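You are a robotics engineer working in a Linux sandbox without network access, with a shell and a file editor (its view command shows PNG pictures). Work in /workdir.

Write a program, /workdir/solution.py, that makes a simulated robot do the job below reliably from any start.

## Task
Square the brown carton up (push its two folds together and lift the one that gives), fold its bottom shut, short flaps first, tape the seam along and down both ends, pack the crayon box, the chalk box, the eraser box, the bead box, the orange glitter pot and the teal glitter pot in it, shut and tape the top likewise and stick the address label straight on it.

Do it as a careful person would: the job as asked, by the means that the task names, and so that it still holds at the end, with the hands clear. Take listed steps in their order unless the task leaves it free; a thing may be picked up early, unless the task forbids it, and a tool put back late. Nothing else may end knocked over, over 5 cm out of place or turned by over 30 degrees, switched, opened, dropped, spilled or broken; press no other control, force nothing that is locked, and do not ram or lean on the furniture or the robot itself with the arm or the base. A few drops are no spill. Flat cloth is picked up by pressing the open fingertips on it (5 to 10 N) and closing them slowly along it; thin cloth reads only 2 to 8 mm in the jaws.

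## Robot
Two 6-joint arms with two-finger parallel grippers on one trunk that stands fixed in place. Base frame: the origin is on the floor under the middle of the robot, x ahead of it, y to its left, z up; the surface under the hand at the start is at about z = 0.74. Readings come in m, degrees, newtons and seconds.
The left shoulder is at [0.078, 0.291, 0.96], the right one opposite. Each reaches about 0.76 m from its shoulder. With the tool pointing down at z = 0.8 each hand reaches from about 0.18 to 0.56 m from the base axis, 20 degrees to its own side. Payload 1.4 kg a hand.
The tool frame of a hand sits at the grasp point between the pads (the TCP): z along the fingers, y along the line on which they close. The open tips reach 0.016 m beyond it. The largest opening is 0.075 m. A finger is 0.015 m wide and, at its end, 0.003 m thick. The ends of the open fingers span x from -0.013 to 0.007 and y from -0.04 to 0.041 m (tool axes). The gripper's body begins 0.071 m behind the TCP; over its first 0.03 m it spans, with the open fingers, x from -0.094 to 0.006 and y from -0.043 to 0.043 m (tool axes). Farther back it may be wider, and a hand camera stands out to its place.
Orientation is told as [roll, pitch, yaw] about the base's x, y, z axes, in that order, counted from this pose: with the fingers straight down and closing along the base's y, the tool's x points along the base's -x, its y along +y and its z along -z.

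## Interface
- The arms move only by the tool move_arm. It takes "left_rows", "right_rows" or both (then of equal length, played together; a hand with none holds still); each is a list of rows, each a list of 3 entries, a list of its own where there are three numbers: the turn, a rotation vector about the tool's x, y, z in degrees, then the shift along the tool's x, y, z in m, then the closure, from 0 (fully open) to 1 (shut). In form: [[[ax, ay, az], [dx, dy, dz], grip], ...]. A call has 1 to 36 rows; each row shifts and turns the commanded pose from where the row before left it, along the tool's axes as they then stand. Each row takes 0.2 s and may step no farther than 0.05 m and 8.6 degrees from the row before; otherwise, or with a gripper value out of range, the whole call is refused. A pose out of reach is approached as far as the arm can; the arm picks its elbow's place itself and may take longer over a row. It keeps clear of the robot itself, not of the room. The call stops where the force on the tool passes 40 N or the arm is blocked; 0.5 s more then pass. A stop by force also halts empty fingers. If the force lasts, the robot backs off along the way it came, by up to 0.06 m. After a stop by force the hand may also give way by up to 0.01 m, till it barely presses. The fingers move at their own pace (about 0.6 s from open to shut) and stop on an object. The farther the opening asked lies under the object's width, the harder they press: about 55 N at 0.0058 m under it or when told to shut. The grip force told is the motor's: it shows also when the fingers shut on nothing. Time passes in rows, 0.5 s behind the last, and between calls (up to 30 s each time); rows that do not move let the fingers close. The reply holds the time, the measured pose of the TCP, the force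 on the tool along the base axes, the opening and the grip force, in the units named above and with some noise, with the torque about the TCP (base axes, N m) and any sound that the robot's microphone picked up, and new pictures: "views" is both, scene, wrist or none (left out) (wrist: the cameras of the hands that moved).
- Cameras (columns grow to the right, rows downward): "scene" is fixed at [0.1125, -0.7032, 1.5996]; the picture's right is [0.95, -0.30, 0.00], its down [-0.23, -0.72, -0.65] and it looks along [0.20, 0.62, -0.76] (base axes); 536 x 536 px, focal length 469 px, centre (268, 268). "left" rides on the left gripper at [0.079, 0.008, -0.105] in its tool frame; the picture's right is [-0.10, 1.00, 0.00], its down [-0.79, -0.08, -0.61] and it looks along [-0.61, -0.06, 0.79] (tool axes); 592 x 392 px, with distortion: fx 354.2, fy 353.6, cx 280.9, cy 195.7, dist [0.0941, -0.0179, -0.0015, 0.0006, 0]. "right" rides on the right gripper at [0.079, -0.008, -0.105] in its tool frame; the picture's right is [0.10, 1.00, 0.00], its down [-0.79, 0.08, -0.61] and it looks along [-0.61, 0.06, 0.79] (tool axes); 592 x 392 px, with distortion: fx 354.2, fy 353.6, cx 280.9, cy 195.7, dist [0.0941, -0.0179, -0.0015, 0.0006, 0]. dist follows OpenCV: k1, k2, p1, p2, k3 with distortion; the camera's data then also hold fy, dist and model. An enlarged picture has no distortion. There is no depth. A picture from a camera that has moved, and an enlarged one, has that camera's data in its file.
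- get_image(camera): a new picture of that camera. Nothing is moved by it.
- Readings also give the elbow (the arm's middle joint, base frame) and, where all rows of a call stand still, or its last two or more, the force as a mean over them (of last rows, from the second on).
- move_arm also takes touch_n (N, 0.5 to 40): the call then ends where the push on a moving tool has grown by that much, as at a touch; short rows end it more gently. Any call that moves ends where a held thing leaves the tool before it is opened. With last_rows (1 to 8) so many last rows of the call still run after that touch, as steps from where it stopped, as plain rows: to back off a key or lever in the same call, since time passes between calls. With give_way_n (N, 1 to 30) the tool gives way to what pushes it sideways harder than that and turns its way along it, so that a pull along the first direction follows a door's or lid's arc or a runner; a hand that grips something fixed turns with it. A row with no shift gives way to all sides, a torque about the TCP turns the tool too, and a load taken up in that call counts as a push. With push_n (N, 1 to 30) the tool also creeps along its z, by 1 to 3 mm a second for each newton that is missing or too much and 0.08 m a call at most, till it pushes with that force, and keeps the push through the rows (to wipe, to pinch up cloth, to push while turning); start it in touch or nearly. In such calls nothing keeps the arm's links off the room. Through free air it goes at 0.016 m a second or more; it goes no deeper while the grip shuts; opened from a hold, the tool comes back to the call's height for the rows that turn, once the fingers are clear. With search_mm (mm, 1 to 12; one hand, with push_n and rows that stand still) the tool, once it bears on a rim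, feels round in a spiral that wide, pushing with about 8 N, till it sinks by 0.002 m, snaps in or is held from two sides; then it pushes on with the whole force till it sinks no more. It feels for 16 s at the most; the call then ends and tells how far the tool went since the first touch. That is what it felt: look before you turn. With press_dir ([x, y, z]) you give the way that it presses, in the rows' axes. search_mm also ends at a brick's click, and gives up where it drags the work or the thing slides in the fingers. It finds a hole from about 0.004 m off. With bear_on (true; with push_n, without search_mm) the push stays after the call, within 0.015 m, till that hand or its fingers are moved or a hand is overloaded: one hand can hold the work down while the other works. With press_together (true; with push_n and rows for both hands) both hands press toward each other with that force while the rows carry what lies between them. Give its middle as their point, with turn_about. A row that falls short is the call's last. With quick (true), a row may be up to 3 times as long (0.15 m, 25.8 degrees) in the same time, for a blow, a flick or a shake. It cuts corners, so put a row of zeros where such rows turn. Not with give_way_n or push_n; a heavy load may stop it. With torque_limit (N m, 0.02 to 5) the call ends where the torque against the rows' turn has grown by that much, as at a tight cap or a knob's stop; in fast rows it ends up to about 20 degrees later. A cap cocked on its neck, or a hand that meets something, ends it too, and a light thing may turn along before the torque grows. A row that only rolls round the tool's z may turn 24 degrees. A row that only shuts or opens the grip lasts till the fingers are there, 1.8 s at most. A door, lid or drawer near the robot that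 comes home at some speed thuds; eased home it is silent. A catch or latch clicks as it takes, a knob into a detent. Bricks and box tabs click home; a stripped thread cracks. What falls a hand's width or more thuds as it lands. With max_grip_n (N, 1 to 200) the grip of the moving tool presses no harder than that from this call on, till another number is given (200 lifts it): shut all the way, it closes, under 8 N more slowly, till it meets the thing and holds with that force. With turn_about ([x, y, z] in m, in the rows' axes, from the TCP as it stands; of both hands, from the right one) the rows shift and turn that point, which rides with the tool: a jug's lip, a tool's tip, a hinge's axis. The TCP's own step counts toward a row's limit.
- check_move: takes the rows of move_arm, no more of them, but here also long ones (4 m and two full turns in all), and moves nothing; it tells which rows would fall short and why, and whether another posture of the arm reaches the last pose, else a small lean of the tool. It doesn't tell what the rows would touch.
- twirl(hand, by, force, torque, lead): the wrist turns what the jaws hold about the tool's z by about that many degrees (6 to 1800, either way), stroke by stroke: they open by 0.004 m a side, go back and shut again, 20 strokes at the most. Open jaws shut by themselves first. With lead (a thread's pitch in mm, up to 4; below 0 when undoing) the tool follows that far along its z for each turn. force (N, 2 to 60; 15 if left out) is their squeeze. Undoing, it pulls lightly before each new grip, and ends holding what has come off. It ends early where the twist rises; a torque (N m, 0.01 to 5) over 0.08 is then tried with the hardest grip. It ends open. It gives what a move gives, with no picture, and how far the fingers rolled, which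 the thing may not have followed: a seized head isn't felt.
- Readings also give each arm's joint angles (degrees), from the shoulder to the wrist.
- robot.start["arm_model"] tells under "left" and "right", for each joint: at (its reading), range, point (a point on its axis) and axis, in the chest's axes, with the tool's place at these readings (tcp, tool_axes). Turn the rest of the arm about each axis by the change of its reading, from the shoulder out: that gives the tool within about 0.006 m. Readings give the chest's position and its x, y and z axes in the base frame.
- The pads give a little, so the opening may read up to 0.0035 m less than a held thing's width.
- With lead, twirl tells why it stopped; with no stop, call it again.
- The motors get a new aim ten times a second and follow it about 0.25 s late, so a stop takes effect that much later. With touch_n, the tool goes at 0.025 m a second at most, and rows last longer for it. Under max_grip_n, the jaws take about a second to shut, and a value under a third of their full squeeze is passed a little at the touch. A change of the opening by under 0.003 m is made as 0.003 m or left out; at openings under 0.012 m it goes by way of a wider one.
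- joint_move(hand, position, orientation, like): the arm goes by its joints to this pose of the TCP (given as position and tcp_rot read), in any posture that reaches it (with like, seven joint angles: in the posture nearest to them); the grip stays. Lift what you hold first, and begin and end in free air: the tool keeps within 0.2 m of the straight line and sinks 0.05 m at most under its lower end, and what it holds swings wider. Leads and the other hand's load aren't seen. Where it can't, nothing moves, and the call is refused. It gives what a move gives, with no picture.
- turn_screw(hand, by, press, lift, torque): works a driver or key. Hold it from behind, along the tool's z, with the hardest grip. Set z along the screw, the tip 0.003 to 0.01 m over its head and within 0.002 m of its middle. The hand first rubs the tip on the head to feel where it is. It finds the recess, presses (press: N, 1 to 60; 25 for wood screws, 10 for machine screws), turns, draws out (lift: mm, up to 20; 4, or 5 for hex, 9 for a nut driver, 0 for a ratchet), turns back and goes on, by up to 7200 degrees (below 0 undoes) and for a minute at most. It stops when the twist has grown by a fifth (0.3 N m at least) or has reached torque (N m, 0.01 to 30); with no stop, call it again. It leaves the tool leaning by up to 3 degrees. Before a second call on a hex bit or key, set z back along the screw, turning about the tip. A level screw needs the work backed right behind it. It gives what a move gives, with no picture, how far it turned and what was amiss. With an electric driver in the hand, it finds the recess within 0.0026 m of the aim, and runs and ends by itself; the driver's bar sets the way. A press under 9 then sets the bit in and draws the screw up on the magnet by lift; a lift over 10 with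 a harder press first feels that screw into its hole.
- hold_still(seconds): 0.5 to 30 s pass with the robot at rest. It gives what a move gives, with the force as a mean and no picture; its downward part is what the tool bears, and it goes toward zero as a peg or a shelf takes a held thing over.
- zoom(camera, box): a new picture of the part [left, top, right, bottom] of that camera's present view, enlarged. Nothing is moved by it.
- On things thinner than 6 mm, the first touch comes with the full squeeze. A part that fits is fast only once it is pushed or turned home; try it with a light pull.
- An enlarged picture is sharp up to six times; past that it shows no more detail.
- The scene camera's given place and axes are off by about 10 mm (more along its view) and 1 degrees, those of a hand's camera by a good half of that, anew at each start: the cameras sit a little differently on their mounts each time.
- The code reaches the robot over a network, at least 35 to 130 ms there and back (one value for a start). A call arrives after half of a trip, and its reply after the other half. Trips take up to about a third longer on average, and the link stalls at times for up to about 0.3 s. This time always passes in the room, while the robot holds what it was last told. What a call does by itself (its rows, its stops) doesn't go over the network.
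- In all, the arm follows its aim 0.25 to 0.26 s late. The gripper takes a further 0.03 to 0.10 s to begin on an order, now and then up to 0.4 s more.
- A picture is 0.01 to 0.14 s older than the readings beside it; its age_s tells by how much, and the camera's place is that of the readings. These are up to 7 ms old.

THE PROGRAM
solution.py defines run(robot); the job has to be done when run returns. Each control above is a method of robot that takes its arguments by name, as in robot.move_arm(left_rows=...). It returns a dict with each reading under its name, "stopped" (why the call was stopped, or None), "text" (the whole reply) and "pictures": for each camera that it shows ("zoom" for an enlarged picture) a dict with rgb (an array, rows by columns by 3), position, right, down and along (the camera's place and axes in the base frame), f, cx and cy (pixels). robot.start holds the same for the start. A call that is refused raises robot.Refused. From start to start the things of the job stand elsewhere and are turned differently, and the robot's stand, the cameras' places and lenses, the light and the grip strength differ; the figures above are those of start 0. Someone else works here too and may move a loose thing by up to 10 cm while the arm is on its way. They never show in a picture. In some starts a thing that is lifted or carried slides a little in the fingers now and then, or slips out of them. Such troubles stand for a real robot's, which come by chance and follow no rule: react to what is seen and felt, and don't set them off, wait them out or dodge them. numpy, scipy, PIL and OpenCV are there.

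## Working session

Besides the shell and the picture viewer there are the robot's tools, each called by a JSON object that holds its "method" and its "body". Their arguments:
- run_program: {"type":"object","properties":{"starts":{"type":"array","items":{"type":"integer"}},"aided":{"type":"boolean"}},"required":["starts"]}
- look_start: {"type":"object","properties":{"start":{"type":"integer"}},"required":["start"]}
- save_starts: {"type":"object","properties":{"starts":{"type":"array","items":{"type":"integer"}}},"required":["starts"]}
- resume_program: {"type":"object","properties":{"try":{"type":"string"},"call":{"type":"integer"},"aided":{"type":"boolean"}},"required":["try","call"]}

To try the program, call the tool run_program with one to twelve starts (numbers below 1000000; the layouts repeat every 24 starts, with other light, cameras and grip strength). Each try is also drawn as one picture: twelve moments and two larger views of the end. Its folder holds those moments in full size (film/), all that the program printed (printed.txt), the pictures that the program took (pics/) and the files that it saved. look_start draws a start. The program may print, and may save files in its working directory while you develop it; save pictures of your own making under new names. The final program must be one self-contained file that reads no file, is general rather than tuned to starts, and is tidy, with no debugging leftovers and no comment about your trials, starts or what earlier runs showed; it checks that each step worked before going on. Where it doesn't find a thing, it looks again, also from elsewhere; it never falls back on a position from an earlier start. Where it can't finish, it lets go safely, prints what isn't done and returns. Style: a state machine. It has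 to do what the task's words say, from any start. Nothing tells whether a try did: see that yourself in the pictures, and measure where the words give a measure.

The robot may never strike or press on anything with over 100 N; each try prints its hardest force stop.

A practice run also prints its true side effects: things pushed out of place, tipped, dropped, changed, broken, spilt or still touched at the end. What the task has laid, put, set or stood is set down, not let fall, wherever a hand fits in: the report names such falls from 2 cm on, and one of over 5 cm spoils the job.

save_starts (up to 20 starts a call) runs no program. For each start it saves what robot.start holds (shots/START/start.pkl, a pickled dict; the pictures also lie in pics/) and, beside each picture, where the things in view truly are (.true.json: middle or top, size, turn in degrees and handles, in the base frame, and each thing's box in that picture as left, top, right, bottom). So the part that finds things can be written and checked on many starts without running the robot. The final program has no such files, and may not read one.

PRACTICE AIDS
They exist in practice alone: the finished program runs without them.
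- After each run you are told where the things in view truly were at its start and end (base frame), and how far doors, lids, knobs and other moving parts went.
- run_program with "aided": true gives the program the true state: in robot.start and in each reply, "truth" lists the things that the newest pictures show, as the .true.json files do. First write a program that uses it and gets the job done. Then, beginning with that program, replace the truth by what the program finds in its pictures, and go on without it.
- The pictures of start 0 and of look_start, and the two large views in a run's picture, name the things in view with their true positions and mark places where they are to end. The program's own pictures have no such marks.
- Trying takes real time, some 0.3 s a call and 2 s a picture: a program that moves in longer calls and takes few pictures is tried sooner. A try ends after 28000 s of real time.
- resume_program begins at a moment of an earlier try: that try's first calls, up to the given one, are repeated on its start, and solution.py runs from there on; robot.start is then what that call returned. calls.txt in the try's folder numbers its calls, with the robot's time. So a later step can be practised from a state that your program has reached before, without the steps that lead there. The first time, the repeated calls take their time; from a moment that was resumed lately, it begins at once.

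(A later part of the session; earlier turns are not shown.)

```bash
cd /workdir; dev/l.sh 5 0.45
```

```text
/workdir/runs/023_start12
#82 t121 at l (392,312,742) e(-2,0,-1) r(0,1,0) f(0,-1,-6) w0 | r (396,-35,754) e(1,-2,4) r(0,0,0) f(1,3,-4) w31
#83 t124 17 l (390,311,742) e(-3,0,-2) r(0,1,0) f(0,-17,-3) w0 | r (395,-34,753) e(1,-1,3) r(0,0,-1) f(0,18,-3) w32
#84 t126  l (390,311,742) e(-4,-1,-2) r(0,1,0) f(0,-17,-3) w0 | r (392,-33,785) e(-2,-5,-10) r(-1,0,0) f(-1,16,1) w32
   #85 pop  Kb:0 Fb:0 Lb:0 Kt:0 Ft:0 Lt:0 Kw:178 Lw:2 in (356,213,827) -90.0 
#86 t127 30 l (389,306,742) e(-4,8,-2) r(3,1,-1) f(0,-13,5) w0 | r (391,-36,801) e(-3,-9,-11) r(-2,0,0) f(-1,13,1) w32
   #87 30  Kb:0 Fb:0 Lb:0 Kt:0 Ft:0 Lt:0 Kw:178 Lw:2 in (355,212,832) -90.0 
#88 t129 45 l (389,305,741) e(-4,19,-3) r(5,1,-1) f(1,-9,3) w0 | r (391,-34,824) e(-4,-19,-18) r(-5,1,-1) f(-1,8,4) w31
   #89 45  Kb:0 Fb:0 Lb:0 Kt:0 Ft:0 Lt:0 Kw:178 Lw:2 in (355,217,838) -90.0 
#90 t131 60 l (390,305,741) e(-4,32,-3) r(8,1,-1) f(2,-9,3) w0 | r (393,-30,842) e(-2,-32,-22) r(-8,1,-2) f(-1,10,3) w31
   #91 60  Kb:0 Fb:0 Lb:0 Kt:0 Ft:0 Lt:0 Kw:178 Lw:2 in (356,222,842) -90.0 
#92 t132 75 l (390,305,741) e(-4,45,-3) r(10,0,-1) f(2,-12,-1) w0 | r (394,-28,851) e(0,-47,-28) r(-11,2,-3) f(0,14,2) w32
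   #93 75  Kb:0 Fb:0 Lb:0 Rb:-0 Kt:0 Lt:0 Kw:178 Lw:2 in (356,224,844) -90.0 
#94 t133 88 l (390,305,740) e(-3,56,-4) r(13,0,-1) f(3,-14,-2) w0 | r (394,-26,851) e(0,-63,-32) r(-14,2,-4) f(1,19,-1) w32
   #95 88  Kb:0 Fb:0 Lb:0 Rb:-0 Kt:0 Lt:0 Kw:178 Lw:2 in (356,224,844) -90.0 
#96 t135 press l (390,304,741) e(-3,56,-3) r(13,0,-1) f(3,-14,-2) w0 | r (393,-30,839) e(-1,-66,-44) r(-15,3,-4) f(0,18,-7) w32
  #98 t138 move_arm !! stopped in row 3 (right hand): the held thing left the tool; the commanded pose is now the measured one heard: thud ; stopped in row 3 (right hand): the held thing left the tool
   #99 alone  Kb:-0 Fb:1 Lb:-1 Kt:-0 Lt:0 Kw:178 Lw:2 in (347,255,844) -89.0 F (392,264,771) tilt 8
#100 t142 120 r (388,91,843) e(-6,-18,-22) r(-6,0,0) f(-1,2,-2) w29
   #101 120  Kb:-0 Fb:1 Lb:-1 Kt:-0 Ft:-0 Lt:0 Kw:178 Lw:2 in (352,252,847) -89.0 
#102 t146 back r (394,10,873) e(0,-10,-9) r(-3,0,-1) f(0,0,0) w29
   #103 back  Kb:-0 Fb:1 Lb:-1 Kt:-0 Ft:-0 Lt:0 Kw:178 Lw:2 in (352,252,847) -89.0 
#104 t150 140 r (391,126,811) e(-3,-18,-23) r(-5,0,0) f(-1,1,-3) w29
   #105 140  Kb:-0 Fb:1 Lb:-1 Kt:-0 Ft:-0 Lt:0 Kw:178 Lw:2 in (352,252,847) -89.0 
#106 t156 back r (391,31,870) e(-3,-10,-14) r(-4,0,0) f(1,0,4) w29
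   #107 back  Kb:-0 Fb:1 Lb:-1 Kt:-0 Ft:-0 Lt:0 Kw:178 Lw:2 in (352,252,847) -89.0 
   #109 free  Kb:-0 Fb:1 Lb:-1 Kt:-0 Ft:-0 Lt:0 Kw:178 Lw:2 in (352,252,847) -89.0 
== free140 #109 t157 wall 38
#112 t174 155 r (390,132,781) e(-4,-21,-20) r(-5,0,0) f(0,3,-5) w29
   #113 155  Kb:-0 Fb:1 Lb:-1 Kt:-0 Ft:-0 Lt:0 Kw:178 Lw:2 in (352,252,847) -89.0 
#114 t179 back r (392,53,869) e(-2,-12,-13) r(-4,0,0) f(1,0,4) w29
   #115 back  Kb:-0 Fb:1 Lb:-1 Kt:-0 Ft:-0 Lt:0 Kw:178 Lw:2 in (352,252,847) -89.0 
   #117 free  Kb:-0 Fb:1 Lb:-1 Kt:-0 Ft:-0 Lt:0 Kw:178 Lw:2 in (352,252,847) -89.0 
== free155 #117 t180 wall 51
end #119 t192 wall 57
```

View /workdir/tmp/m.png

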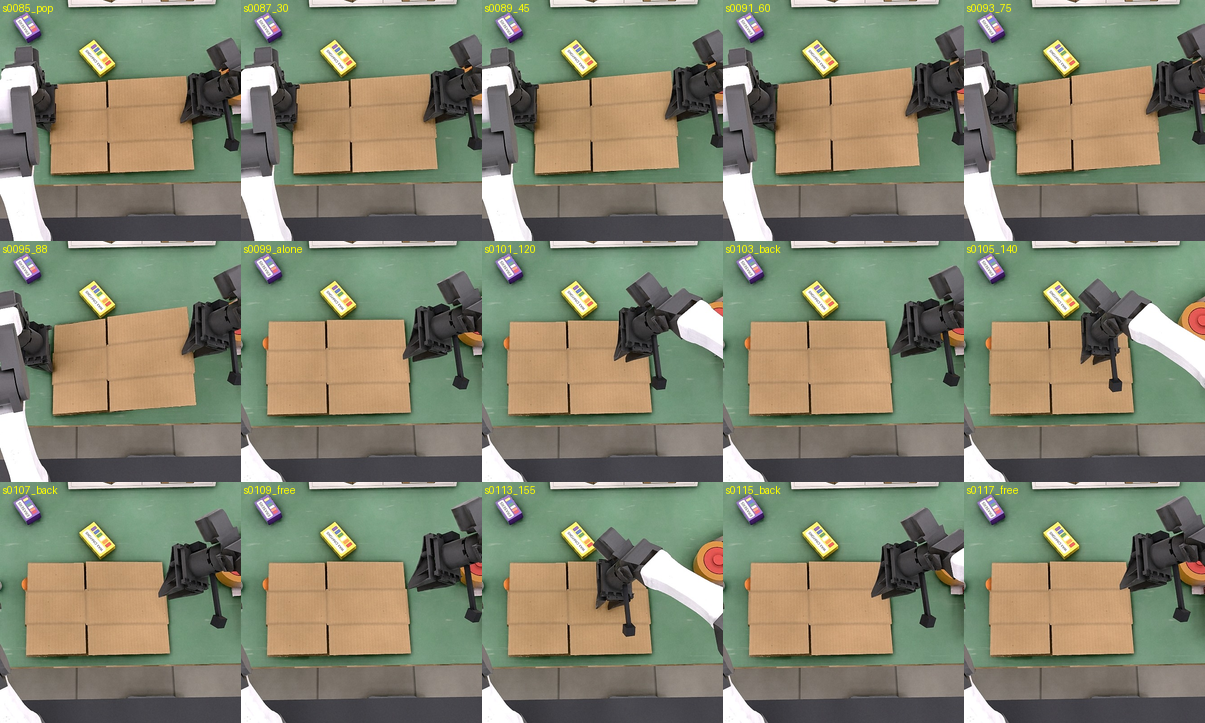

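```bash
cd /workdir && wc -l src/*.py dev/*.py dev/*.sh && ls runs
```

```text
  123 src/a_head.py
  192 src/b_arm.py
  133 src/c_cam.py
  218 src/d_body.py
  171 src/e_flat.py
   47 src/h_job.py
   57 dev/cam.py
   18 dev/col.py
   92 dev/devlib.py
   43 dev/e1.py
   13 dev/e10.py
   15 dev/e11.py
   11 dev/e12.py
   23 dev/e13.py
   39 dev/e14.py
   30 dev/e15.py
   25 dev/e16.py
   25 dev/e17.py
   31 dev/e18.py
   22 dev/e2.py
   23 dev/e3.py
   30 dev/e4.py
   13 dev/e5.py
   16 dev/e6.py
   17 dev/e7.py
   23 dev/e8.py
   13 dev/e9.py
   62 dev/fitcal.py
   14 dev/fitk.py
   50 dev/fitkin.py
    9 dev/fk2.py
   14 dev/gunlib.py
   17 dev/gunortho.py
   91 dev/kin.py
   13 dev/layouts.py
   13 dev/mont.py
   13 dev/ortho.py
   16 dev/reach1.py
   20 dev/sqlib.py
   33 dev/tcal.py
    8 dev/tcal2.py
   15 dev/trk.py
    5 dev/b.sh
    3 dev/build.sh
    6 dev/l.sh
    2 dev/last.sh
 1867 total
003_start12
004_start12
005_start12
006_start12
007_start12
007_start14
007_start20
008_start12
009_start12
010_start12
011_start12
012_start12
013_start12
014_start12
015_start12
016_start12
017_start12
018_start12
019_start12
020_start12
021_start12
022_start12
023_start12
```

```bash
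cd /workdir && cat src/a_head.py src/b_arm.py
```

```text
"""Erect, tape, pack, close and label a carton with two soft arms.

The job is a state machine (class Job). The arms first calibrate themselves on the flat carton.
Lengths are in metres, angles in degrees, places in the robot's base frame.
"""
from collections import namedtuple

import cv2
import numpy as np
from scipy import ndimage
from scipy.optimize import least_squares
from scipy.spatial.transform import Rotation

X, Y, Z = np.eye(3)
HANDS = ("left", "right")
SIDE = {"left": 1.0, "right": -1.0}
TABLE = 0.74


class Trouble(Exception):
    """A step did not work and could not be put right."""


# ---------------------------------------------------------------- geometry

def vec(*numbers):
    return np.array(numbers, float)


def norm(v):
    return float(np.linalg.norm(v))


def unit(v):
    return np.asarray(v, float) / (np.linalg.norm(v) + 1e-12)


def sin(degrees):
    return np.sin(np.radians(degrees))


def cos(degrees):
    return np.cos(np.radians(degrees))


def heading(v):
    return float(np.degrees(np.arctan2(v[1], v[0])))


def wrap(angle, period=360.0):
    return (angle + period / 2) % period - period / 2


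def rot(axis, degrees):
    x, y, z = unit(axis)
    cross = np.array([[0, -z, y], [z, 0, -x], [-y, x, 0]])
    return np.eye(3) + sin(degrees) * cross + (1 - cos(degrees)) * cross @ cross


def rotvec(R):
    return np.degrees(Rotation.from_matrix(R).as_rotvec())


def from_rotvec(v):
    return rot(v, norm(v))


def axes(z, x=None, y=None):
    """Right-handed axes from the z axis and a hint for one of the others."""
    z = unit(z)
    y = unit(np.cross(z, x)) if x is not None else unit(np.asarray(y, float) - np.dot(y, z) * z)
    return np.column_stack([np.cross(y, z), y, z])


class Pose(namedtuple("Pose", "p R")):
    """A place and a turn. `a @ b` chains poses, `a @ points` maps points out of the frame."""

    def __matmul__(self, other):
        if isinstance(other, Pose):
            return Pose(self.p + self.R @ other.p, self.R @ other.R)
        return self.p + np.asarray(other, float) @ self.R.T

    def inverse(self):
        return Pose(-self.R.T @ self.p, self.R.T)

    def local(self, points):
        return (np.asarray(points, float) - self.p) @ self.R

    def shifted(self, by):
        return Pose(self.p + by, self.R)

    def turned(self, R, about):
        return Pose(about + R @ (self.p - about), R @ self.R)

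    def toward(self, other, part):
        turn = from_rotvec(part * rotvec(self.R.T @ other.R))
        return Pose(self.p + part * (other.p - self.p), self.R @ turn)

    @property
    def yaw(self):
        return heading(self.R[:, 0])


def level(x, y, z, yaw):
    return Pose(vec(x, y, z), rot(Z, yaw))


Block = namedtuple("Block", "pose half")


def block(frame, low, high):
    """The box between two corners of a frame."""
    low, high = np.asarray(low, float), np.asarray(high, float)
    return Block(Pose(frame @ ((low + high) / 2), frame.R), np.abs(high - low) / 2)


def distance_to(box, points):
    beyond = np.abs(box.pose.local(points)) - box.half
    return np.linalg.norm(np.maximum(beyond, 0), axis=-1) + np.minimum(beyond.max(-1), 0)


BASE = level(0, 0, 0, 0)


# ---------------------------------------------------------------- the arms

DOWN = np.diag([-1.0, 1.0, -1.0])
TIP = vec(-0.003, 0, 0.016)
WIDEST = 0.075
LIMITS = vec((-148, 173), (-88, 118), (2, 175), (-88, 88), (2, 178), (-118, 118))
FRICTION = vec(0.25, 1.05, 0.9, 1.05, 0.95, 0.9)
WIND_UP = 0.075
STIFFNESS = np.radians(vec(80, 80, 80, 10, 10, 10))

# An arm's errors: joint zeros, shift and tilt of its foot, sag of four joints under their load,
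# shift and tilt of its camera. The usual values, and how far they may lie from them.
USUAL_ERRORS = vec(0, 0, .3, 1.2, .8, 0, .006, 0, 0, 0, -.8, 0, .06, .04, .45, .9, 0, 0, 0, 0, 0, 0)
ERROR_SPREAD = vec(.3, .8, .6, 1.5, 1.5, 6, .006, .005, .005, .5, .6, .3, .06, .08, .2, .4,
                   .005, .005, .005, .45, .45, .45)

# Balls that cover the hand, in the tool's axes: x, y, z, radius.
FINGER_BALLS = vec((-.003, .002, .008, .008), (-.008, .006, -.012, .014), (-.02, .012, -.04, .023),
                   (-.02, .014, -.065, .025), (-.07, .012, -.065, .022))
PALM_BALLS = vec(*[(x, y, -.088, .026) for x in (-.016, -.072) for y in (-.026, .026)],
                 (-.044, 0, -.125, .036), (.025, 0, -.115, .012), (.052, 0, -.11, .012),
                 (.079, 0, -.112, .021))


def chain(hand, q):
    """Tool places, tool axes, points along the links and joint loads for rows of joint angles."""
    s = SIDE[hand]
    q = np.atleast_2d(q)[:, :, None]
    out = cos(q[:, 0]) * X - s * sin(q[:, 0]) * Y
    across = np.cross(Z, out)

    def pitched(angle):
        return cos(angle) * out - sin(angle) * Z, sin(angle) * out + cos(angle) * Z

    shoulder = vec(.06, .3 * s, .96) + .02 * out
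    elbow = shoulder + .264 * pitched(q[:, 1])[1]
    ahead, above = pitched(q[:, 1] + q[:, 2] - 90)
    wrist = elbow + .245 * ahead + .06 * above
    link, up = pitched(q[:, 1] + q[:, 2] + q[:, 3] - 90)
    knuckle = wrist + .074 * link
    swing, roll = s * (q[:, 4] - 90), -s * q[:, 5]
    z = cos(swing) * link + sin(swing) * across
    side = cos(swing) * across - sin(swing) * link
    x = sin(roll) * side - cos(roll) * up
    p = knuckle + .1663 * z + .044 * x
    masses = [(1, 1.47, (shoulder + elbow) / 2), (2, .98, (elbow + wrist) / 2),
              (3, .47, .3 * wrist + .7 * knuckle), (4, 1.0, knuckle + .052 * z)]
    joints = [(1, shoulder, across), (2, elbow, across), (3, wrist, across), (4, knuckle, s * up)]
    loads = [sum((np.cross(middle - at, -9.81 * mass * Z) * axis).sum(1)
                 for link_number, mass, middle in masses if link_number >= number)
             for number, at, axis in joints]
    links = [shoulder, elbow, elbow + .06 * above, wrist, knuckle, knuckle + .055 * up]
    return p, np.stack([x, np.cross(z, x), z], -1), np.stack(links, 1), np.stack(loads, 1)


def joint_angles(hand, pose):
    """The joint angles (elbow up) of a tool pose; beyond reach the elbow leaves its range."""
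    s = SIDE[hand]
    x, z = pose.R[:, 0], pose.R[:, 2]
    knuckle = pose.p - .1663 * z - .044 * x - vec(.06, .3 * s, .96)
    pan = heading(knuckle)
    out, across = vec(cos(pan), sin(pan), 0), vec(-sin(pan), cos(pan), 0)
    link = unit(z - (z @ across) * across)
    wrist = knuckle - .074 * link - .02 * out
    upper, fore = .264, np.hypot(.245, .06)
    span = (wrist @ wrist - upper ** 2 - fore ** 2) / (2 * upper * fore)
    bend = np.degrees(np.arccos(np.clip(span, -1, 1)))
    q2 = heading((wrist[2], wrist @ out)) - heading((upper + fore * cos(bend), fore * sin(bend)))
    q3 = bend + heading((.245, .06)) - 100 * max(span - 1, 0)
    q4 = wrap(heading((link @ out, -link[2])) - q2 - q3 + 90)
    q5 = 90 + s * heading((z @ link, z @ across))
    under = np.cross(across, link)
    q6 = -s * heading((under @ x, np.cross(under, x) @ z))
    return vec(-s * pan, q2, q3, q4, q5, q6)


def levers(hand, q, point):
    """Joint torques (rows) for a newton along each base axis (columns) at a point of the tool."""
    p, R, _, _ = chain(hand, q + .01 * np.vstack([np.zeros(6), np.eye(6)]))
    places = p + R @ point
    return (places[1:] - places[0]) / np.radians(.01)


def room_in_joints(q):
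    """Degrees left to the nearest joint stop, to a straight elbow or to a locked wrist."""
    q = np.asarray(q)
    stops = np.minimum(q - LIMITS[:, 0], LIMITS[:, 1] - q).min(-1)
    return np.minimum(stops, np.minimum(q[..., 2] - 24, 78 - np.abs(q[..., 4] - 90)))


def foot_error(hand, errors):
    foot, tilt = vec(.06, .3 * SIDE[hand], .919), from_rotvec(errors[9:12])
    return Pose(foot - tilt @ foot + errors[6:9], tilt)


def joint_errors(hand, q, errors):
    return errors[:6] + np.pad(errors[12:16] * chain(hand, q)[3], ((0, 0), (1, 1)))


def true_chain(hand, q, errors):
    """Where the tool and the links really are at these motor angles."""
    p, R, links, _ = chain(hand, q + joint_errors(hand, q, errors))
    foot = foot_error(hand, errors)
    return foot @ p, foot.R @ R, foot @ links


def read_pose(reply, hand):
    turn = Rotation.from_euler("xyz", reply[hand + "_tcp_rot"], degrees=True).as_matrix()
    return Pose(np.array(reply[hand + "_position"], float), turn @ DOWN)


def tip_at(point, R):
    """The tool pose that puts the middle between the fingertips at a point."""
    return Pose(np.asarray(point, float) - R @ TIP, R)


class Arm:
    """One arm: its calibration, its last readings and what it was last told."""

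    def __init__(self, hand, reply):
        self.hand = hand
        self.errors = USUAL_ERRORS.copy()
        self.sent = read_pose(reply, hand)
        self.q = self.aim = joint_angles(hand, self.sent)
        self.lead = self.bias = np.zeros(6)
        self.force, self.presses_at = np.zeros(3), TIP
        self.weight, self.weight_at = 0.0, TIP
        self.width = reply[hand + "_gripper_width"]
        self.grip = float(np.clip(1 - self.width / WIDEST, 0, 1))
        self.load = np.zeros((0, 4))
        picture = reply["pictures"][hand]
        self.mount = self.sent.inverse() @ Camera(picture).pose

    def read(self, reply):
        self.q = joint_angles(self.hand, read_pose(reply, self.hand))
        self.width = reply[self.hand + "_gripper_width"]

    def pose_at(self, q):
        p, R, _ = true_chain(self.hand, q, self.errors)
        return Pose(p[0], R[0])

    @property
    def strain(self):
        """How far each motor is behind its command."""
        return self.aim + self.lead + self.bias - self.q

    def bias_for(self, q, force):
        """How far beyond these angles the soft motors must be sent to bear the load and press."""
        if not self.weight and not force.any():
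            return np.zeros(6)
        return (levers(self.hand, q, self.presses_at) @ force
                + levers(self.hand, q, self.weight_at)[:, 2] * self.weight) / STIFFNESS

    @property
    def felt(self):
        """The force with which the hand presses, reckoned from the motors' strain."""
        per_newton = levers(self.hand, self.q, self.presses_at) / STIFFNESS[:, None]
        strain = self.strain - self.bias_for(self.q, np.zeros(3))
        return np.linalg.lstsq(per_newton / FRICTION[:, None], strain / FRICTION, rcond=None)[0]

    @property
    def pose(self):
        return self.pose_at(self.q - WIND_UP * self.strain)

    @property
    def aimed(self):
        return self.pose_at(self.aim)

    @property
    def tip(self):
        return self.pose @ TIP

    def angles(self, pose):
        """The motor angles that really bring the tool to a pose."""
        q = joint_angles(self.hand, foot_error(self.hand, self.errors).inverse() @ pose)
        return q - joint_errors(self.hand, q, self.errors)[0]

    def room(self, *poses):
        return min(float(room_in_joints(self.angles(pose))) for pose in poses)

    def balls(self, q, width=None):
        """Middles (rows by balls by 3) and radii of balls that cover the arm and its load."""
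        p, R, links = true_chain(self.hand, q, self.errors)
        finger = FINGER_BALLS + vec(0, (self.width if width is None else width) / 2, 0, 0)
        tool = np.vstack([finger, finger * vec(1, -1, 1, 1), PALM_BALLS, self.load])
        spots = [(0, 1, .5, .05), (0, 1, .8, .05), (1, 2, .3, .06), (2, 3, .25, .04), (2, 3, .5, .04),
                 (2, 3, .75, .04), (2, 3, 1, .045), (3, 4, 1, .038), (4, 5, 1, .04)]
        along = np.stack([links[:, a] + part * (links[:, b] - links[:, a]) for a, b, part, _ in spots], 1)
        middles = np.concatenate([along, p[:, None] + np.einsum("nij,kj->nki", R, tool[:, :3])], 1)
        return middles, np.r_[[spot[3] for spot in spots], tool[:, 3]]
```

```bash
cd /workdir && cat src/d_body.py src/h_job.py dev/devlib.py dev/b.sh dev/l.sh
```

```text
# ---------------------------------------------------------------- moving and looking

STAND = block(BASE, (-.16, -.41, .8), (.125, .41, .905))
MAST = block(BASE, (-.16, -.05, .8), (-.03, .05, 1.7))
CLUTTER = block(BASE, (.15, -1, .5), (1.2, 1, .80))
PARK = {hand: Pose(vec(.24, .56 * SIDE[hand], .95), rot(Z, 40 * SIDE[hand]) @ DOWN) for hand in HANDS}


class Body:
    """Both arms and the cameras, worked in true coordinates."""

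    def __init__(self, robot):
        self.robot = robot
        self.arms = {hand: Arm(hand, robot.start) for hand in HANDS}
        self.left, self.right = self.arms["left"], self.arms["right"]
        self.scene = Camera(robot.start["pictures"]["scene"])
        self.scene.rgb = self.scene.rgb[:, :, :1]
        self.scene_error = BASE
        self.gains = {name: np.ones(3) for name in HANDS + ("scene",)}
        self.obstacles = {"card": block(BASE, (.64, -.4, .7), (1.2, .4, 1.08))}
        self.random = np.random.default_rng(1)
        self.interrupted = None

    def read(self, reply):
        for arm in self.arms.values():
            arm.read(reply)
        return reply

    def other(self, hand):
        return self.right if hand == "left" else self.left

    def play(self, paths, **options):
        """Run rows of (motor angles, grip, force) for one or both hands; tell whether all of them ran.

        Each joint is told a little more than wanted, to make up for its friction."""
        count = max(len(path) for path in paths.values())
        commands = {hand: [] for hand in paths}
        for hand, path in paths.items():
            arm = self.arms[hand]
            aim, lead = arm.aim, arm.lead
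            for q, grip, force in list(path) + [path[-1]] * (count - len(path)):
                pushed = np.clip(lead + 4 * (q - aim), np.minimum(lead, -FRICTION), np.maximum(lead, FRICTION))
                aim, lead, bias = q, pushed, arm.bias_for(q, force)
                p, R, _, _ = chain(hand, np.clip(aim + lead + bias, LIMITS[:, 0] + .5, LIMITS[:, 1] - .5))
                commands[hand].append((Pose(p[0], R[0]), grip, aim, lead, bias, force))
        steps = {hand: [] for hand in paths}
        for k in range(count):
            spans = {hand: (commands[hand][k - 1][0] if k else self.arms[hand].sent, commands[hand][k][0])
                     for hand in paths}
            parts = int(max(max(norm(b.p - a.p) / .0495, norm(rotvec(a.R.T @ b.R)) / 8.5)
                            for a, b in spans.values())) + 1
            for hand, (a, b) in spans.items():
                steps[hand] += [(a.toward(b, (n + 1) / parts),) + commands[hand][k][1:] for n in range(parts)]
        for first in range(0, len(next(iter(steps.values()))), 36):
            if not self.send({hand: rows[first:first + 36] for hand, rows in steps.items()}, options):
                return False
        return True

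    def send(self, steps, options):
        arguments = dict(options)
        for hand, rows in steps.items():
            arm = self.arms[hand]
            arguments[hand + "_rows"] = []
            for pose, arm.grip, arm.aim, arm.lead, arm.bias, arm.force in rows:
                step = arm.sent.inverse() @ pose
                arguments[hand + "_rows"].append([rotvec(step.R).tolist(), step.p.tolist(), float(arm.grip)])
                arm.sent = pose
        reply = self.read(self.robot.move_arm(**arguments))
        self.interrupted = reply["stopped"] or ("out of reach" if "out of reach" in reply["text"] else None)
        if self.interrupted:
            for hand in steps:
                arm = self.arms[hand]
                arm.sent, arm.aim, arm.force = read_pose(reply, hand), arm.q, np.zeros(3)
                arm.lead = arm.bias = np.zeros(6)
        return not self.interrupted

    def move(self, left=None, right=None, speed=.15, spin=35, **options):
        """Take the hands through poses in straight lines, in step with each other.

        An entry is a pose, a grip, a force to press with, or a tuple of these."""
        ways = {hand: way if isinstance(way, list) else [way]
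                for hand, way in (("left", left), ("right", right)) if way is not None}
        paths = {hand: [] for hand in ways}
        now = {hand: [self.arms[hand].aimed, self.arms[hand].grip, self.arms[hand].force] for hand in ways}
        for k in range(max(len(way) for way in ways.values())):
            goals = {hand: list(now[hand]) for hand in ways}
            for hand, way in ways.items():
                entry = way[min(k, len(way) - 1)]
                for part in entry if type(entry) is tuple else [entry]:
                    goals[hand][0 if isinstance(part, Pose) else 1 + np.ndim(part)] = part
            rows = int(max(max(norm(goals[hand][0].p - now[hand][0].p) / speed,
                               norm(rotvec(now[hand][0].R.T @ goals[hand][0].R)) / spin,
                               norm(goals[hand][2] - now[hand][2]) / 12)
                           for hand in ways) * 5 - 1e-3) + 1
            for hand, (goal, grip, force) in goals.items():
                start, _, before = now[hand]
                paths[hand] += [(self.arms[hand].angles(start.toward(goal, part)), grip,
                                 before + part * (force - before)) for part in np.arange(1, rows + 1) / rows]
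            now = goals
        for hand, path in paths.items():
            if room_in_joints([row[0] for row in path]).min() < min(-3, room_in_joints(self.arms[hand].aim) - 1):
                raise Trouble(f"the {hand} arm cannot reach")
        return self.play(paths, **options)

    def settle(self, *hands, within=.0015, tries=3):
        """In free air, work off what friction and load have left of the way."""
        for _ in range(tries):
            paths = {}
            for arm in (self.arms[hand] for hand in hands):
                pose, aimed = arm.pose, arm.aimed
                if norm(pose.p - aimed.p) + .002 * norm(rotvec(pose.R.T @ aimed.R)) > within + .001:
                    short = arm.aim - arm.q + WIND_UP * arm.strain
                    way = np.sign(short)
                    enough = np.maximum(way * arm.lead + np.abs(short), np.minimum(
                        .85 * FRICTION, way * arm.strain + 1.7 * FRICTION))
                    arm.lead = np.where(np.abs(short) > .12, way * np.minimum(enough, 12), arm.lead)
                    paths[arm.hand] = [(arm.aim, arm.grip, arm.force)] * 2
            if not paths or not self.play(paths):
                return

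    def wait(self, seconds):
        self.read(self.robot.hold_still(seconds=seconds))

    def clearance(self, hand, q, obstacles, others=True):
        """For each row of motor angles, the least distance of the arm and its load from things."""
        middles, radii = self.arms[hand].balls(q)
        gaps = [(distance_to(box, middles) - radii).min(1) for box in obstacles]
        gaps += [(distance_to(box, middles[:, 4:]) - radii[4:]).min(1) for box in (STAND, MAST)]
        own = np.linalg.norm(middles[:, 9:, None] - middles[:, None, :3], axis=-1)
        gaps.append((own - radii[9:, None] - radii[:3]).min((1, 2)))
        if others:
            theirs, their_radii = self.other(hand).balls(self.other(hand).q)
            apart = np.linalg.norm(middles[:, :, None] - theirs[0], axis=-1)
            gaps.append((apart - radii[:, None] - their_radii).min((1, 2)))
        return np.min(gaps, 0)

    def route(self, hand, goal):
        """Joint angles of a free way to the goal's angles: straight, or by one or two stops."""
        start = self.arms[hand].aim
        obstacles = [CLUTTER, *self.obstacles.values()]
        at_ends = self.clearance(hand, np.array([start, goal]), obstacles) - .004
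        room = min(3.0, *room_in_joints([start, goal]))

        def shortfall(stops):
            q = np.vstack([np.linspace(a, b, int(np.abs(b - a).max() / 3) + 2) for a, b in zip(stops, stops[1:])])
            from_ends = np.abs(q[:, None] - np.array([start, goal])).max(-1)
            wanted = np.minimum(.025, (at_ends + .001 * from_ends).min(1))
            return max((wanted - self.clearance(hand, q, obstacles)).max(), .01 * (room - room_in_joints(q).min()))

        ways = [[start, goal]]
        for k in range(400):
            spread = vec(20, 22, 22, 25, 18, 10) * (.3 + k / 200)
            parts = [self.random.uniform(.15, .85)] if k % 2 else [.15, .85]
            lifted = spread * (self.random.normal(size=6) - vec(0, .7, .2, .3, 0, 0))
            ways.append([start] + [start + part * (goal - start) + lifted
                                   + .4 * spread * self.random.normal(size=6) for part in parts] + [goal])
        ways.sort(key=lambda stops: sum(norm((b - a) * vec(2, 2, 2, 1, 1, .5)) for a, b in zip(stops, stops[1:])))
        least = []
        for stops in ways:
            least.append(shortfall(stops))
            if least[-1] <= 0:
                return stops
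        if min(least) > .02:
            raise Trouble(f"no free way for the {hand} arm")
        return ways[int(np.argmin(least))]

    def travel(self, hand, pose, grip=None, pace=1.0, **options):
        """Go to a pose through free air, round whatever is in the way."""
        arm = self.arms[hand]
        goal = arm.angles(pose)
        if room_in_joints(goal) < -3:
            raise Trouble(f"the {hand} arm cannot reach")
        stops = self.route(hand, goal)
        path = []
        for a, b in zip(stops, stops[1:]):
            p, R, _, _ = chain(hand, np.linspace(a, b, 13))
            shift = np.linalg.norm(np.diff(p, axis=0), axis=1).max()
            turn = max(norm(rotvec(u.T @ v)) for u, v in zip(R, R[1:]))
            rows = int(12 * max(shift / .042, turn / 7.5, np.abs(b - a).max() / 12 / 11) / pace) + 1
            path += [(q, arm.grip if grip is None else grip, np.zeros(3)) for q in np.linspace(a, b, rows + 1)[1:]]
        return self.play({hand: path}, **options)

    def park(self, *hands):
        for hand in hands:
            if norm(self.arms[hand].aimed.p - PARK[hand].p) > .03:
                self.travel(hand, PARK[hand])

    def eye(self, hand):
        """The true pose of a hand's camera in the tool's axes."""
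        arm = self.arms[hand]
        return Pose(arm.mount.p + arm.errors[16:19], from_rotvec(arm.errors[19:22]) @ arm.mount.R)

    def look(self, name, around=None, size=.25):
        """A picture, enlarged round a point if one is given, in the table's usual colours."""
        if around is None:
            picture = self.robot.get_image(camera=name)["pictures"][name]
        else:
            seen = self.scene.placed(self.scene_error @ self.scene.pose)
            rows, columns = seen.rgb.shape[:2]
            half = min(seen.f[0] * size / norm(around - seen.pose.p), rows / 2 - 1)
            u, v = np.clip(seen.project(around), half, vec(columns, rows) - half - 1)
            box = [int(u - half), int(v - half), int(u + half), int(v + half)]
            picture = self.robot.zoom(camera=name, box=box)["pictures"]["zoom"]
        camera = Camera(picture)
        gains = colour_gains(camera.rgb)
        if gains is not None:
            self.gains[name] = gains
        camera.rgb = camera.rgb * self.gains[name].astype(np.float32)
        if name == "scene":
            return camera.placed(self.scene_error @ camera.pose)
        return camera.placed(self.arms[name].pose @ self.eye(name))

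    def viewpoint(self, hand, target, distance, R, rise=.15):
        """The tool pose with these axes whose camera has the target over the fingertips."""
        eye = self.eye(hand)
        return Pose(target - R @ (eye @ (distance * unit(vec(0, -rise, 1)))), R)


# ---------------------------------------------------------------- the job

class Job:
    """The state machine. Each state does one step, checks it and names the next state."""

    def __init__(self, robot):
        self.body = Body(robot)
        self.flat = None

    def find_carton(self):
        body = self.body
        body.move(left=0.0, right=0.0)
        body.park("left", "right")
        for name in ("scene", "left", "right"):
            if name != "scene":
                R = rot(Z, -25 * SIDE[name]) @ rot(Y, 10) @ DOWN
                body.travel(name, body.viewpoint(name, vec(.45, .05, TABLE), .42, R))
            camera = body.look(name)
            if name != "scene":
                body.park(name)
            flat = spot_flat(camera)
            if flat is not None:
                self.flat = facing_of_flat(body.look(name, flat.p) if name == "scene" else camera, flat)
            if self.flat is not None:
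                return "calibrate"
        raise Trouble("the flat carton is not to be seen")

    def calibrate(self):
        body = self.body
        sightings = {}
        for hand, arm in body.arms.items():
            sightings[hand] = []
            for pose in calibration_poses(body, hand, self.flat, 11):
                body.travel(hand, pose)
                body.wait(.5)
                camera = body.look(hand)
                edges = aligned_on_flat(camera, self.flat)
                if edges is not None:
                    sightings[hand].append(Sighting(arm.q - WIND_UP * arm.strain, camera, edges))
            body.park(hand)
        camera = body.look("scene", self.flat.p)
        edges = aligned_on_flat(camera, self.flat)
        scene = [] if edges is None else [Sighting(None, camera, edges)]
        self.flat, misfits = calibrate(body, self.flat, sightings, scene)
        log("calibrated", {h: len(s) for h, s in sightings.items()}, np.round(misfits, 1), self.flat.p, self.flat.yaw)
        return None

# ======== development harness
import base64, pickle, time, traceback, zlib, inspect
np.set_printoptions(precision=3, suppress=True, linewidth=220)
LOG = open('log.txt', 'w')
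def log(*a):
    print(*a, file=LOG, flush=True)
RESUME = None
class Spy:
    def __init__(self, robot, calls=0):
        self._r = robot; self.start = robot.start; self.Refused = robot.Refused; self.calls = calls; self.truth = {}; self.clock = robot.start.get('clock', 0); self.job = None; self.verbose = False; self.last = robot.start
        self.note(robot.start)
    def note(self, r):
        self.clock = r.get('clock', self.clock)
        for t in r.get('truth') or []:
            self.truth[t['name']] = dict(t, call=self.calls)
        if 'left_position' in r: self.last = r
    def __getattr__(self, name):
        f = getattr(self._r, name)
        def call(**k):
            r = f(**k); self.calls += 1; self.note(r)
            extra = [l for l in r['text'].split('\n') if name not in ('zoom', 'get_image') and not l.startswith(('left_', 'right_', 'chest', 'clock', 'left joints allow', 'right joints allow', 'truth'))]
            if r['stopped'] or extra: log('  #%d t%.0f %s !!' % (self.calls, self.clock, name), r['stopped'] or '', ' ; '.join(extra)[:300])
            return r
        return call
SPY = None
def arms(tag='', hands=HANDS):
    b = SPY.job.body
    log('#%d t%.0f %s' % (SPY.calls, SPY.clock, tag), ' | '.join('%s %s e%s r%s f%s w%.0f' % (h[0], ints(1000 * b.arms[h].tip), ints(1000 * (b.arms[h].tip - b.arms[h].aimed @ TIP)), ints(rotvec(b.arms[h].pose.R @ b.arms[h].aimed.R.T)), ints(b.arms[h].felt), 1000*b.arms[h].width) for h in hands))
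def ints(v):
    return '(' + ','.join('%d' % round(x) for x in v) + ')'
def carton_truth(tag=''):
    s = ''; T = SPY.truth
    for n, t in sorted(T.items(), key=lambda kv: kv[0].split()[::-1]):
        if n.startswith('brown carton') and 'now' in t and t['call'] == SPY.calls:
            w = n.split()[2:]; s += ' %s%s:%.0f' % (dict(back='K', front='F', left='L', right='R')[w[0]], w[1][0], t['now'])
    b = T.get('brown carton inside', {}); c = T.get('brown carton', {})
    log('   #%d %s' % (SPY.calls, tag), s, 'in', ints(1000 * vec(*b['top'])), b.get('yaw'), ('F %s tilt %s' % (ints(1000 * vec(*c['centre'])), c.get('tilt')) if c.get('call') == SPY.calls else ''))
def snap(tag='', at=None, size=.25, cam='scene'):
    c = SPY.job.body.look(cam, at, size) if at is not None else SPY.job.body.look(cam)
    carton_truth(tag); keep(c, tag); return c
def keep(c, tag=''):
    cv2.imwrite('s%04d_%s.jpg' % (SPY.calls, str(tag).replace(' ', '_')), np.clip(c.rgb, 0, 255).astype(np.uint8)[..., ::-1], [1, 92])
def plain(o):
    return o
def checkpoint(state):
    job = SPY.job; r = job.body.robot; job.body.robot = None
    def pack(o):
        if isinstance(o, tuple) and hasattr(o, '_fields'): return ('__nt__', type(o).__name__, [pack(v) for v in o])
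        if isinstance(o, dict): return {k: pack(v) for k, v in o.items()}
        if isinstance(o, list): return [pack(v) for v in o]
        if isinstance(o, tuple): return ('__t__', [pack(v) for v in o])
        if hasattr(o, '__dict__') and type(o).__name__ in globals(): return ('__o__', type(o).__name__, pack(o.__dict__))
        return o
    scene_rgb = job.body.scene.rgb; job.body.scene.rgb = np.zeros(scene_rgb.shape, np.uint8)
    open('ck_%04d_%s.pkl' % (SPY.calls, state), 'wb').write(zlib.compress(pickle.dumps((SPY.calls, state, pack(job), SPY.truth))))
    job.body.robot = r
    log('== %s #%d t%.0f wall %.0f' % (state, SPY.calls, SPY.clock, time.time() - T0))
def unpack_state(o):
    if isinstance(o, dict): return {k: unpack_state(v) for k, v in o.items()}
    if isinstance(o, list): return [unpack_state(v) for v in o]
    if isinstance(o, tuple):
        if o[0] == '__nt__': return globals()[o[1]](*unpack_state(o[2]))
        if o[0] == '__t__': return tuple(unpack_state(o[1]))
        x = object.__new__(globals()[o[1]]); x.__dict__.update(unpack_state(o[2])); return x
    return o
def begin(robot):
    global SPY, T0
    T0 = time.time()
    if RESUME:
        calls, state, packed, truth = pickle.loads(zlib.decompress(base64.b64decode(RESUME)))
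        SPY = Spy(robot, calls); job = unpack_state(packed); job.body.robot = SPY; SPY.truth = {**truth, **SPY.truth}
        job.body.left, job.body.right = job.body.arms['left'], job.body.arms['right']
        for a in job.body.arms.values():
            for k, v in dict(bias=np.zeros(6), force=np.zeros(3), presses_at=TIP, weight=0., weight_at=TIP).items(): a.__dict__.setdefault(k, v)
        if 'left_position' in robot.start: job.body.read(robot.start)
    else:
        SPY = Spy(robot); job = Job(SPY); state = 'find_carton'
    SPY.job = job
    return job, state
def drive(job, state, until=()):
    while state and state not in until:
        checkpoint(state)
        state = getattr(job, state)()
    return state
def run(robot):
    job, state = begin(robot)
    try:
        experiment(job, job.body, state)
    except Exception:
        log(traceback.format_exc()); print('failed:', traceback.format_exc()[-120:])
    log('end #%d t%.0f wall %.0f' % (SPY.calls, SPY.clock, time.time() - T0))
#!/bin/bash
# usage: dev/b.sh experiment.py [checkpoint.pkl] ; builds solution.py with the dev harness
cd /workdir; cat src/*.py > tmp/lib.py; cat src/*.py dev/devlib.py "$1" > solution.py
if [ -n "$2" ]; then echo "RESUME = '$(base64 -w0 $2)'" >> solution.py; echo "resume: $2"; fi
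python3 -m py_compile solution.py
#!/bin/bash
# show log of newest run and montage of its snapshots: dev/l.sh cols scale [glob...]
cd /workdir; d=$(dev/last.sh); cd $d; echo $d; cut -c1-200 log.txt
c=${1:-3}; s=${2:-0.7}; shift; shift
if [ $# -gt 0 ]; then f=$(for g in "$@"; do ls s*$g*.jpg; done); else f=$(ls s*.jpg); fi
python3 /workdir/dev/mont.py /workdir/tmp/m.png $c $s $f
```

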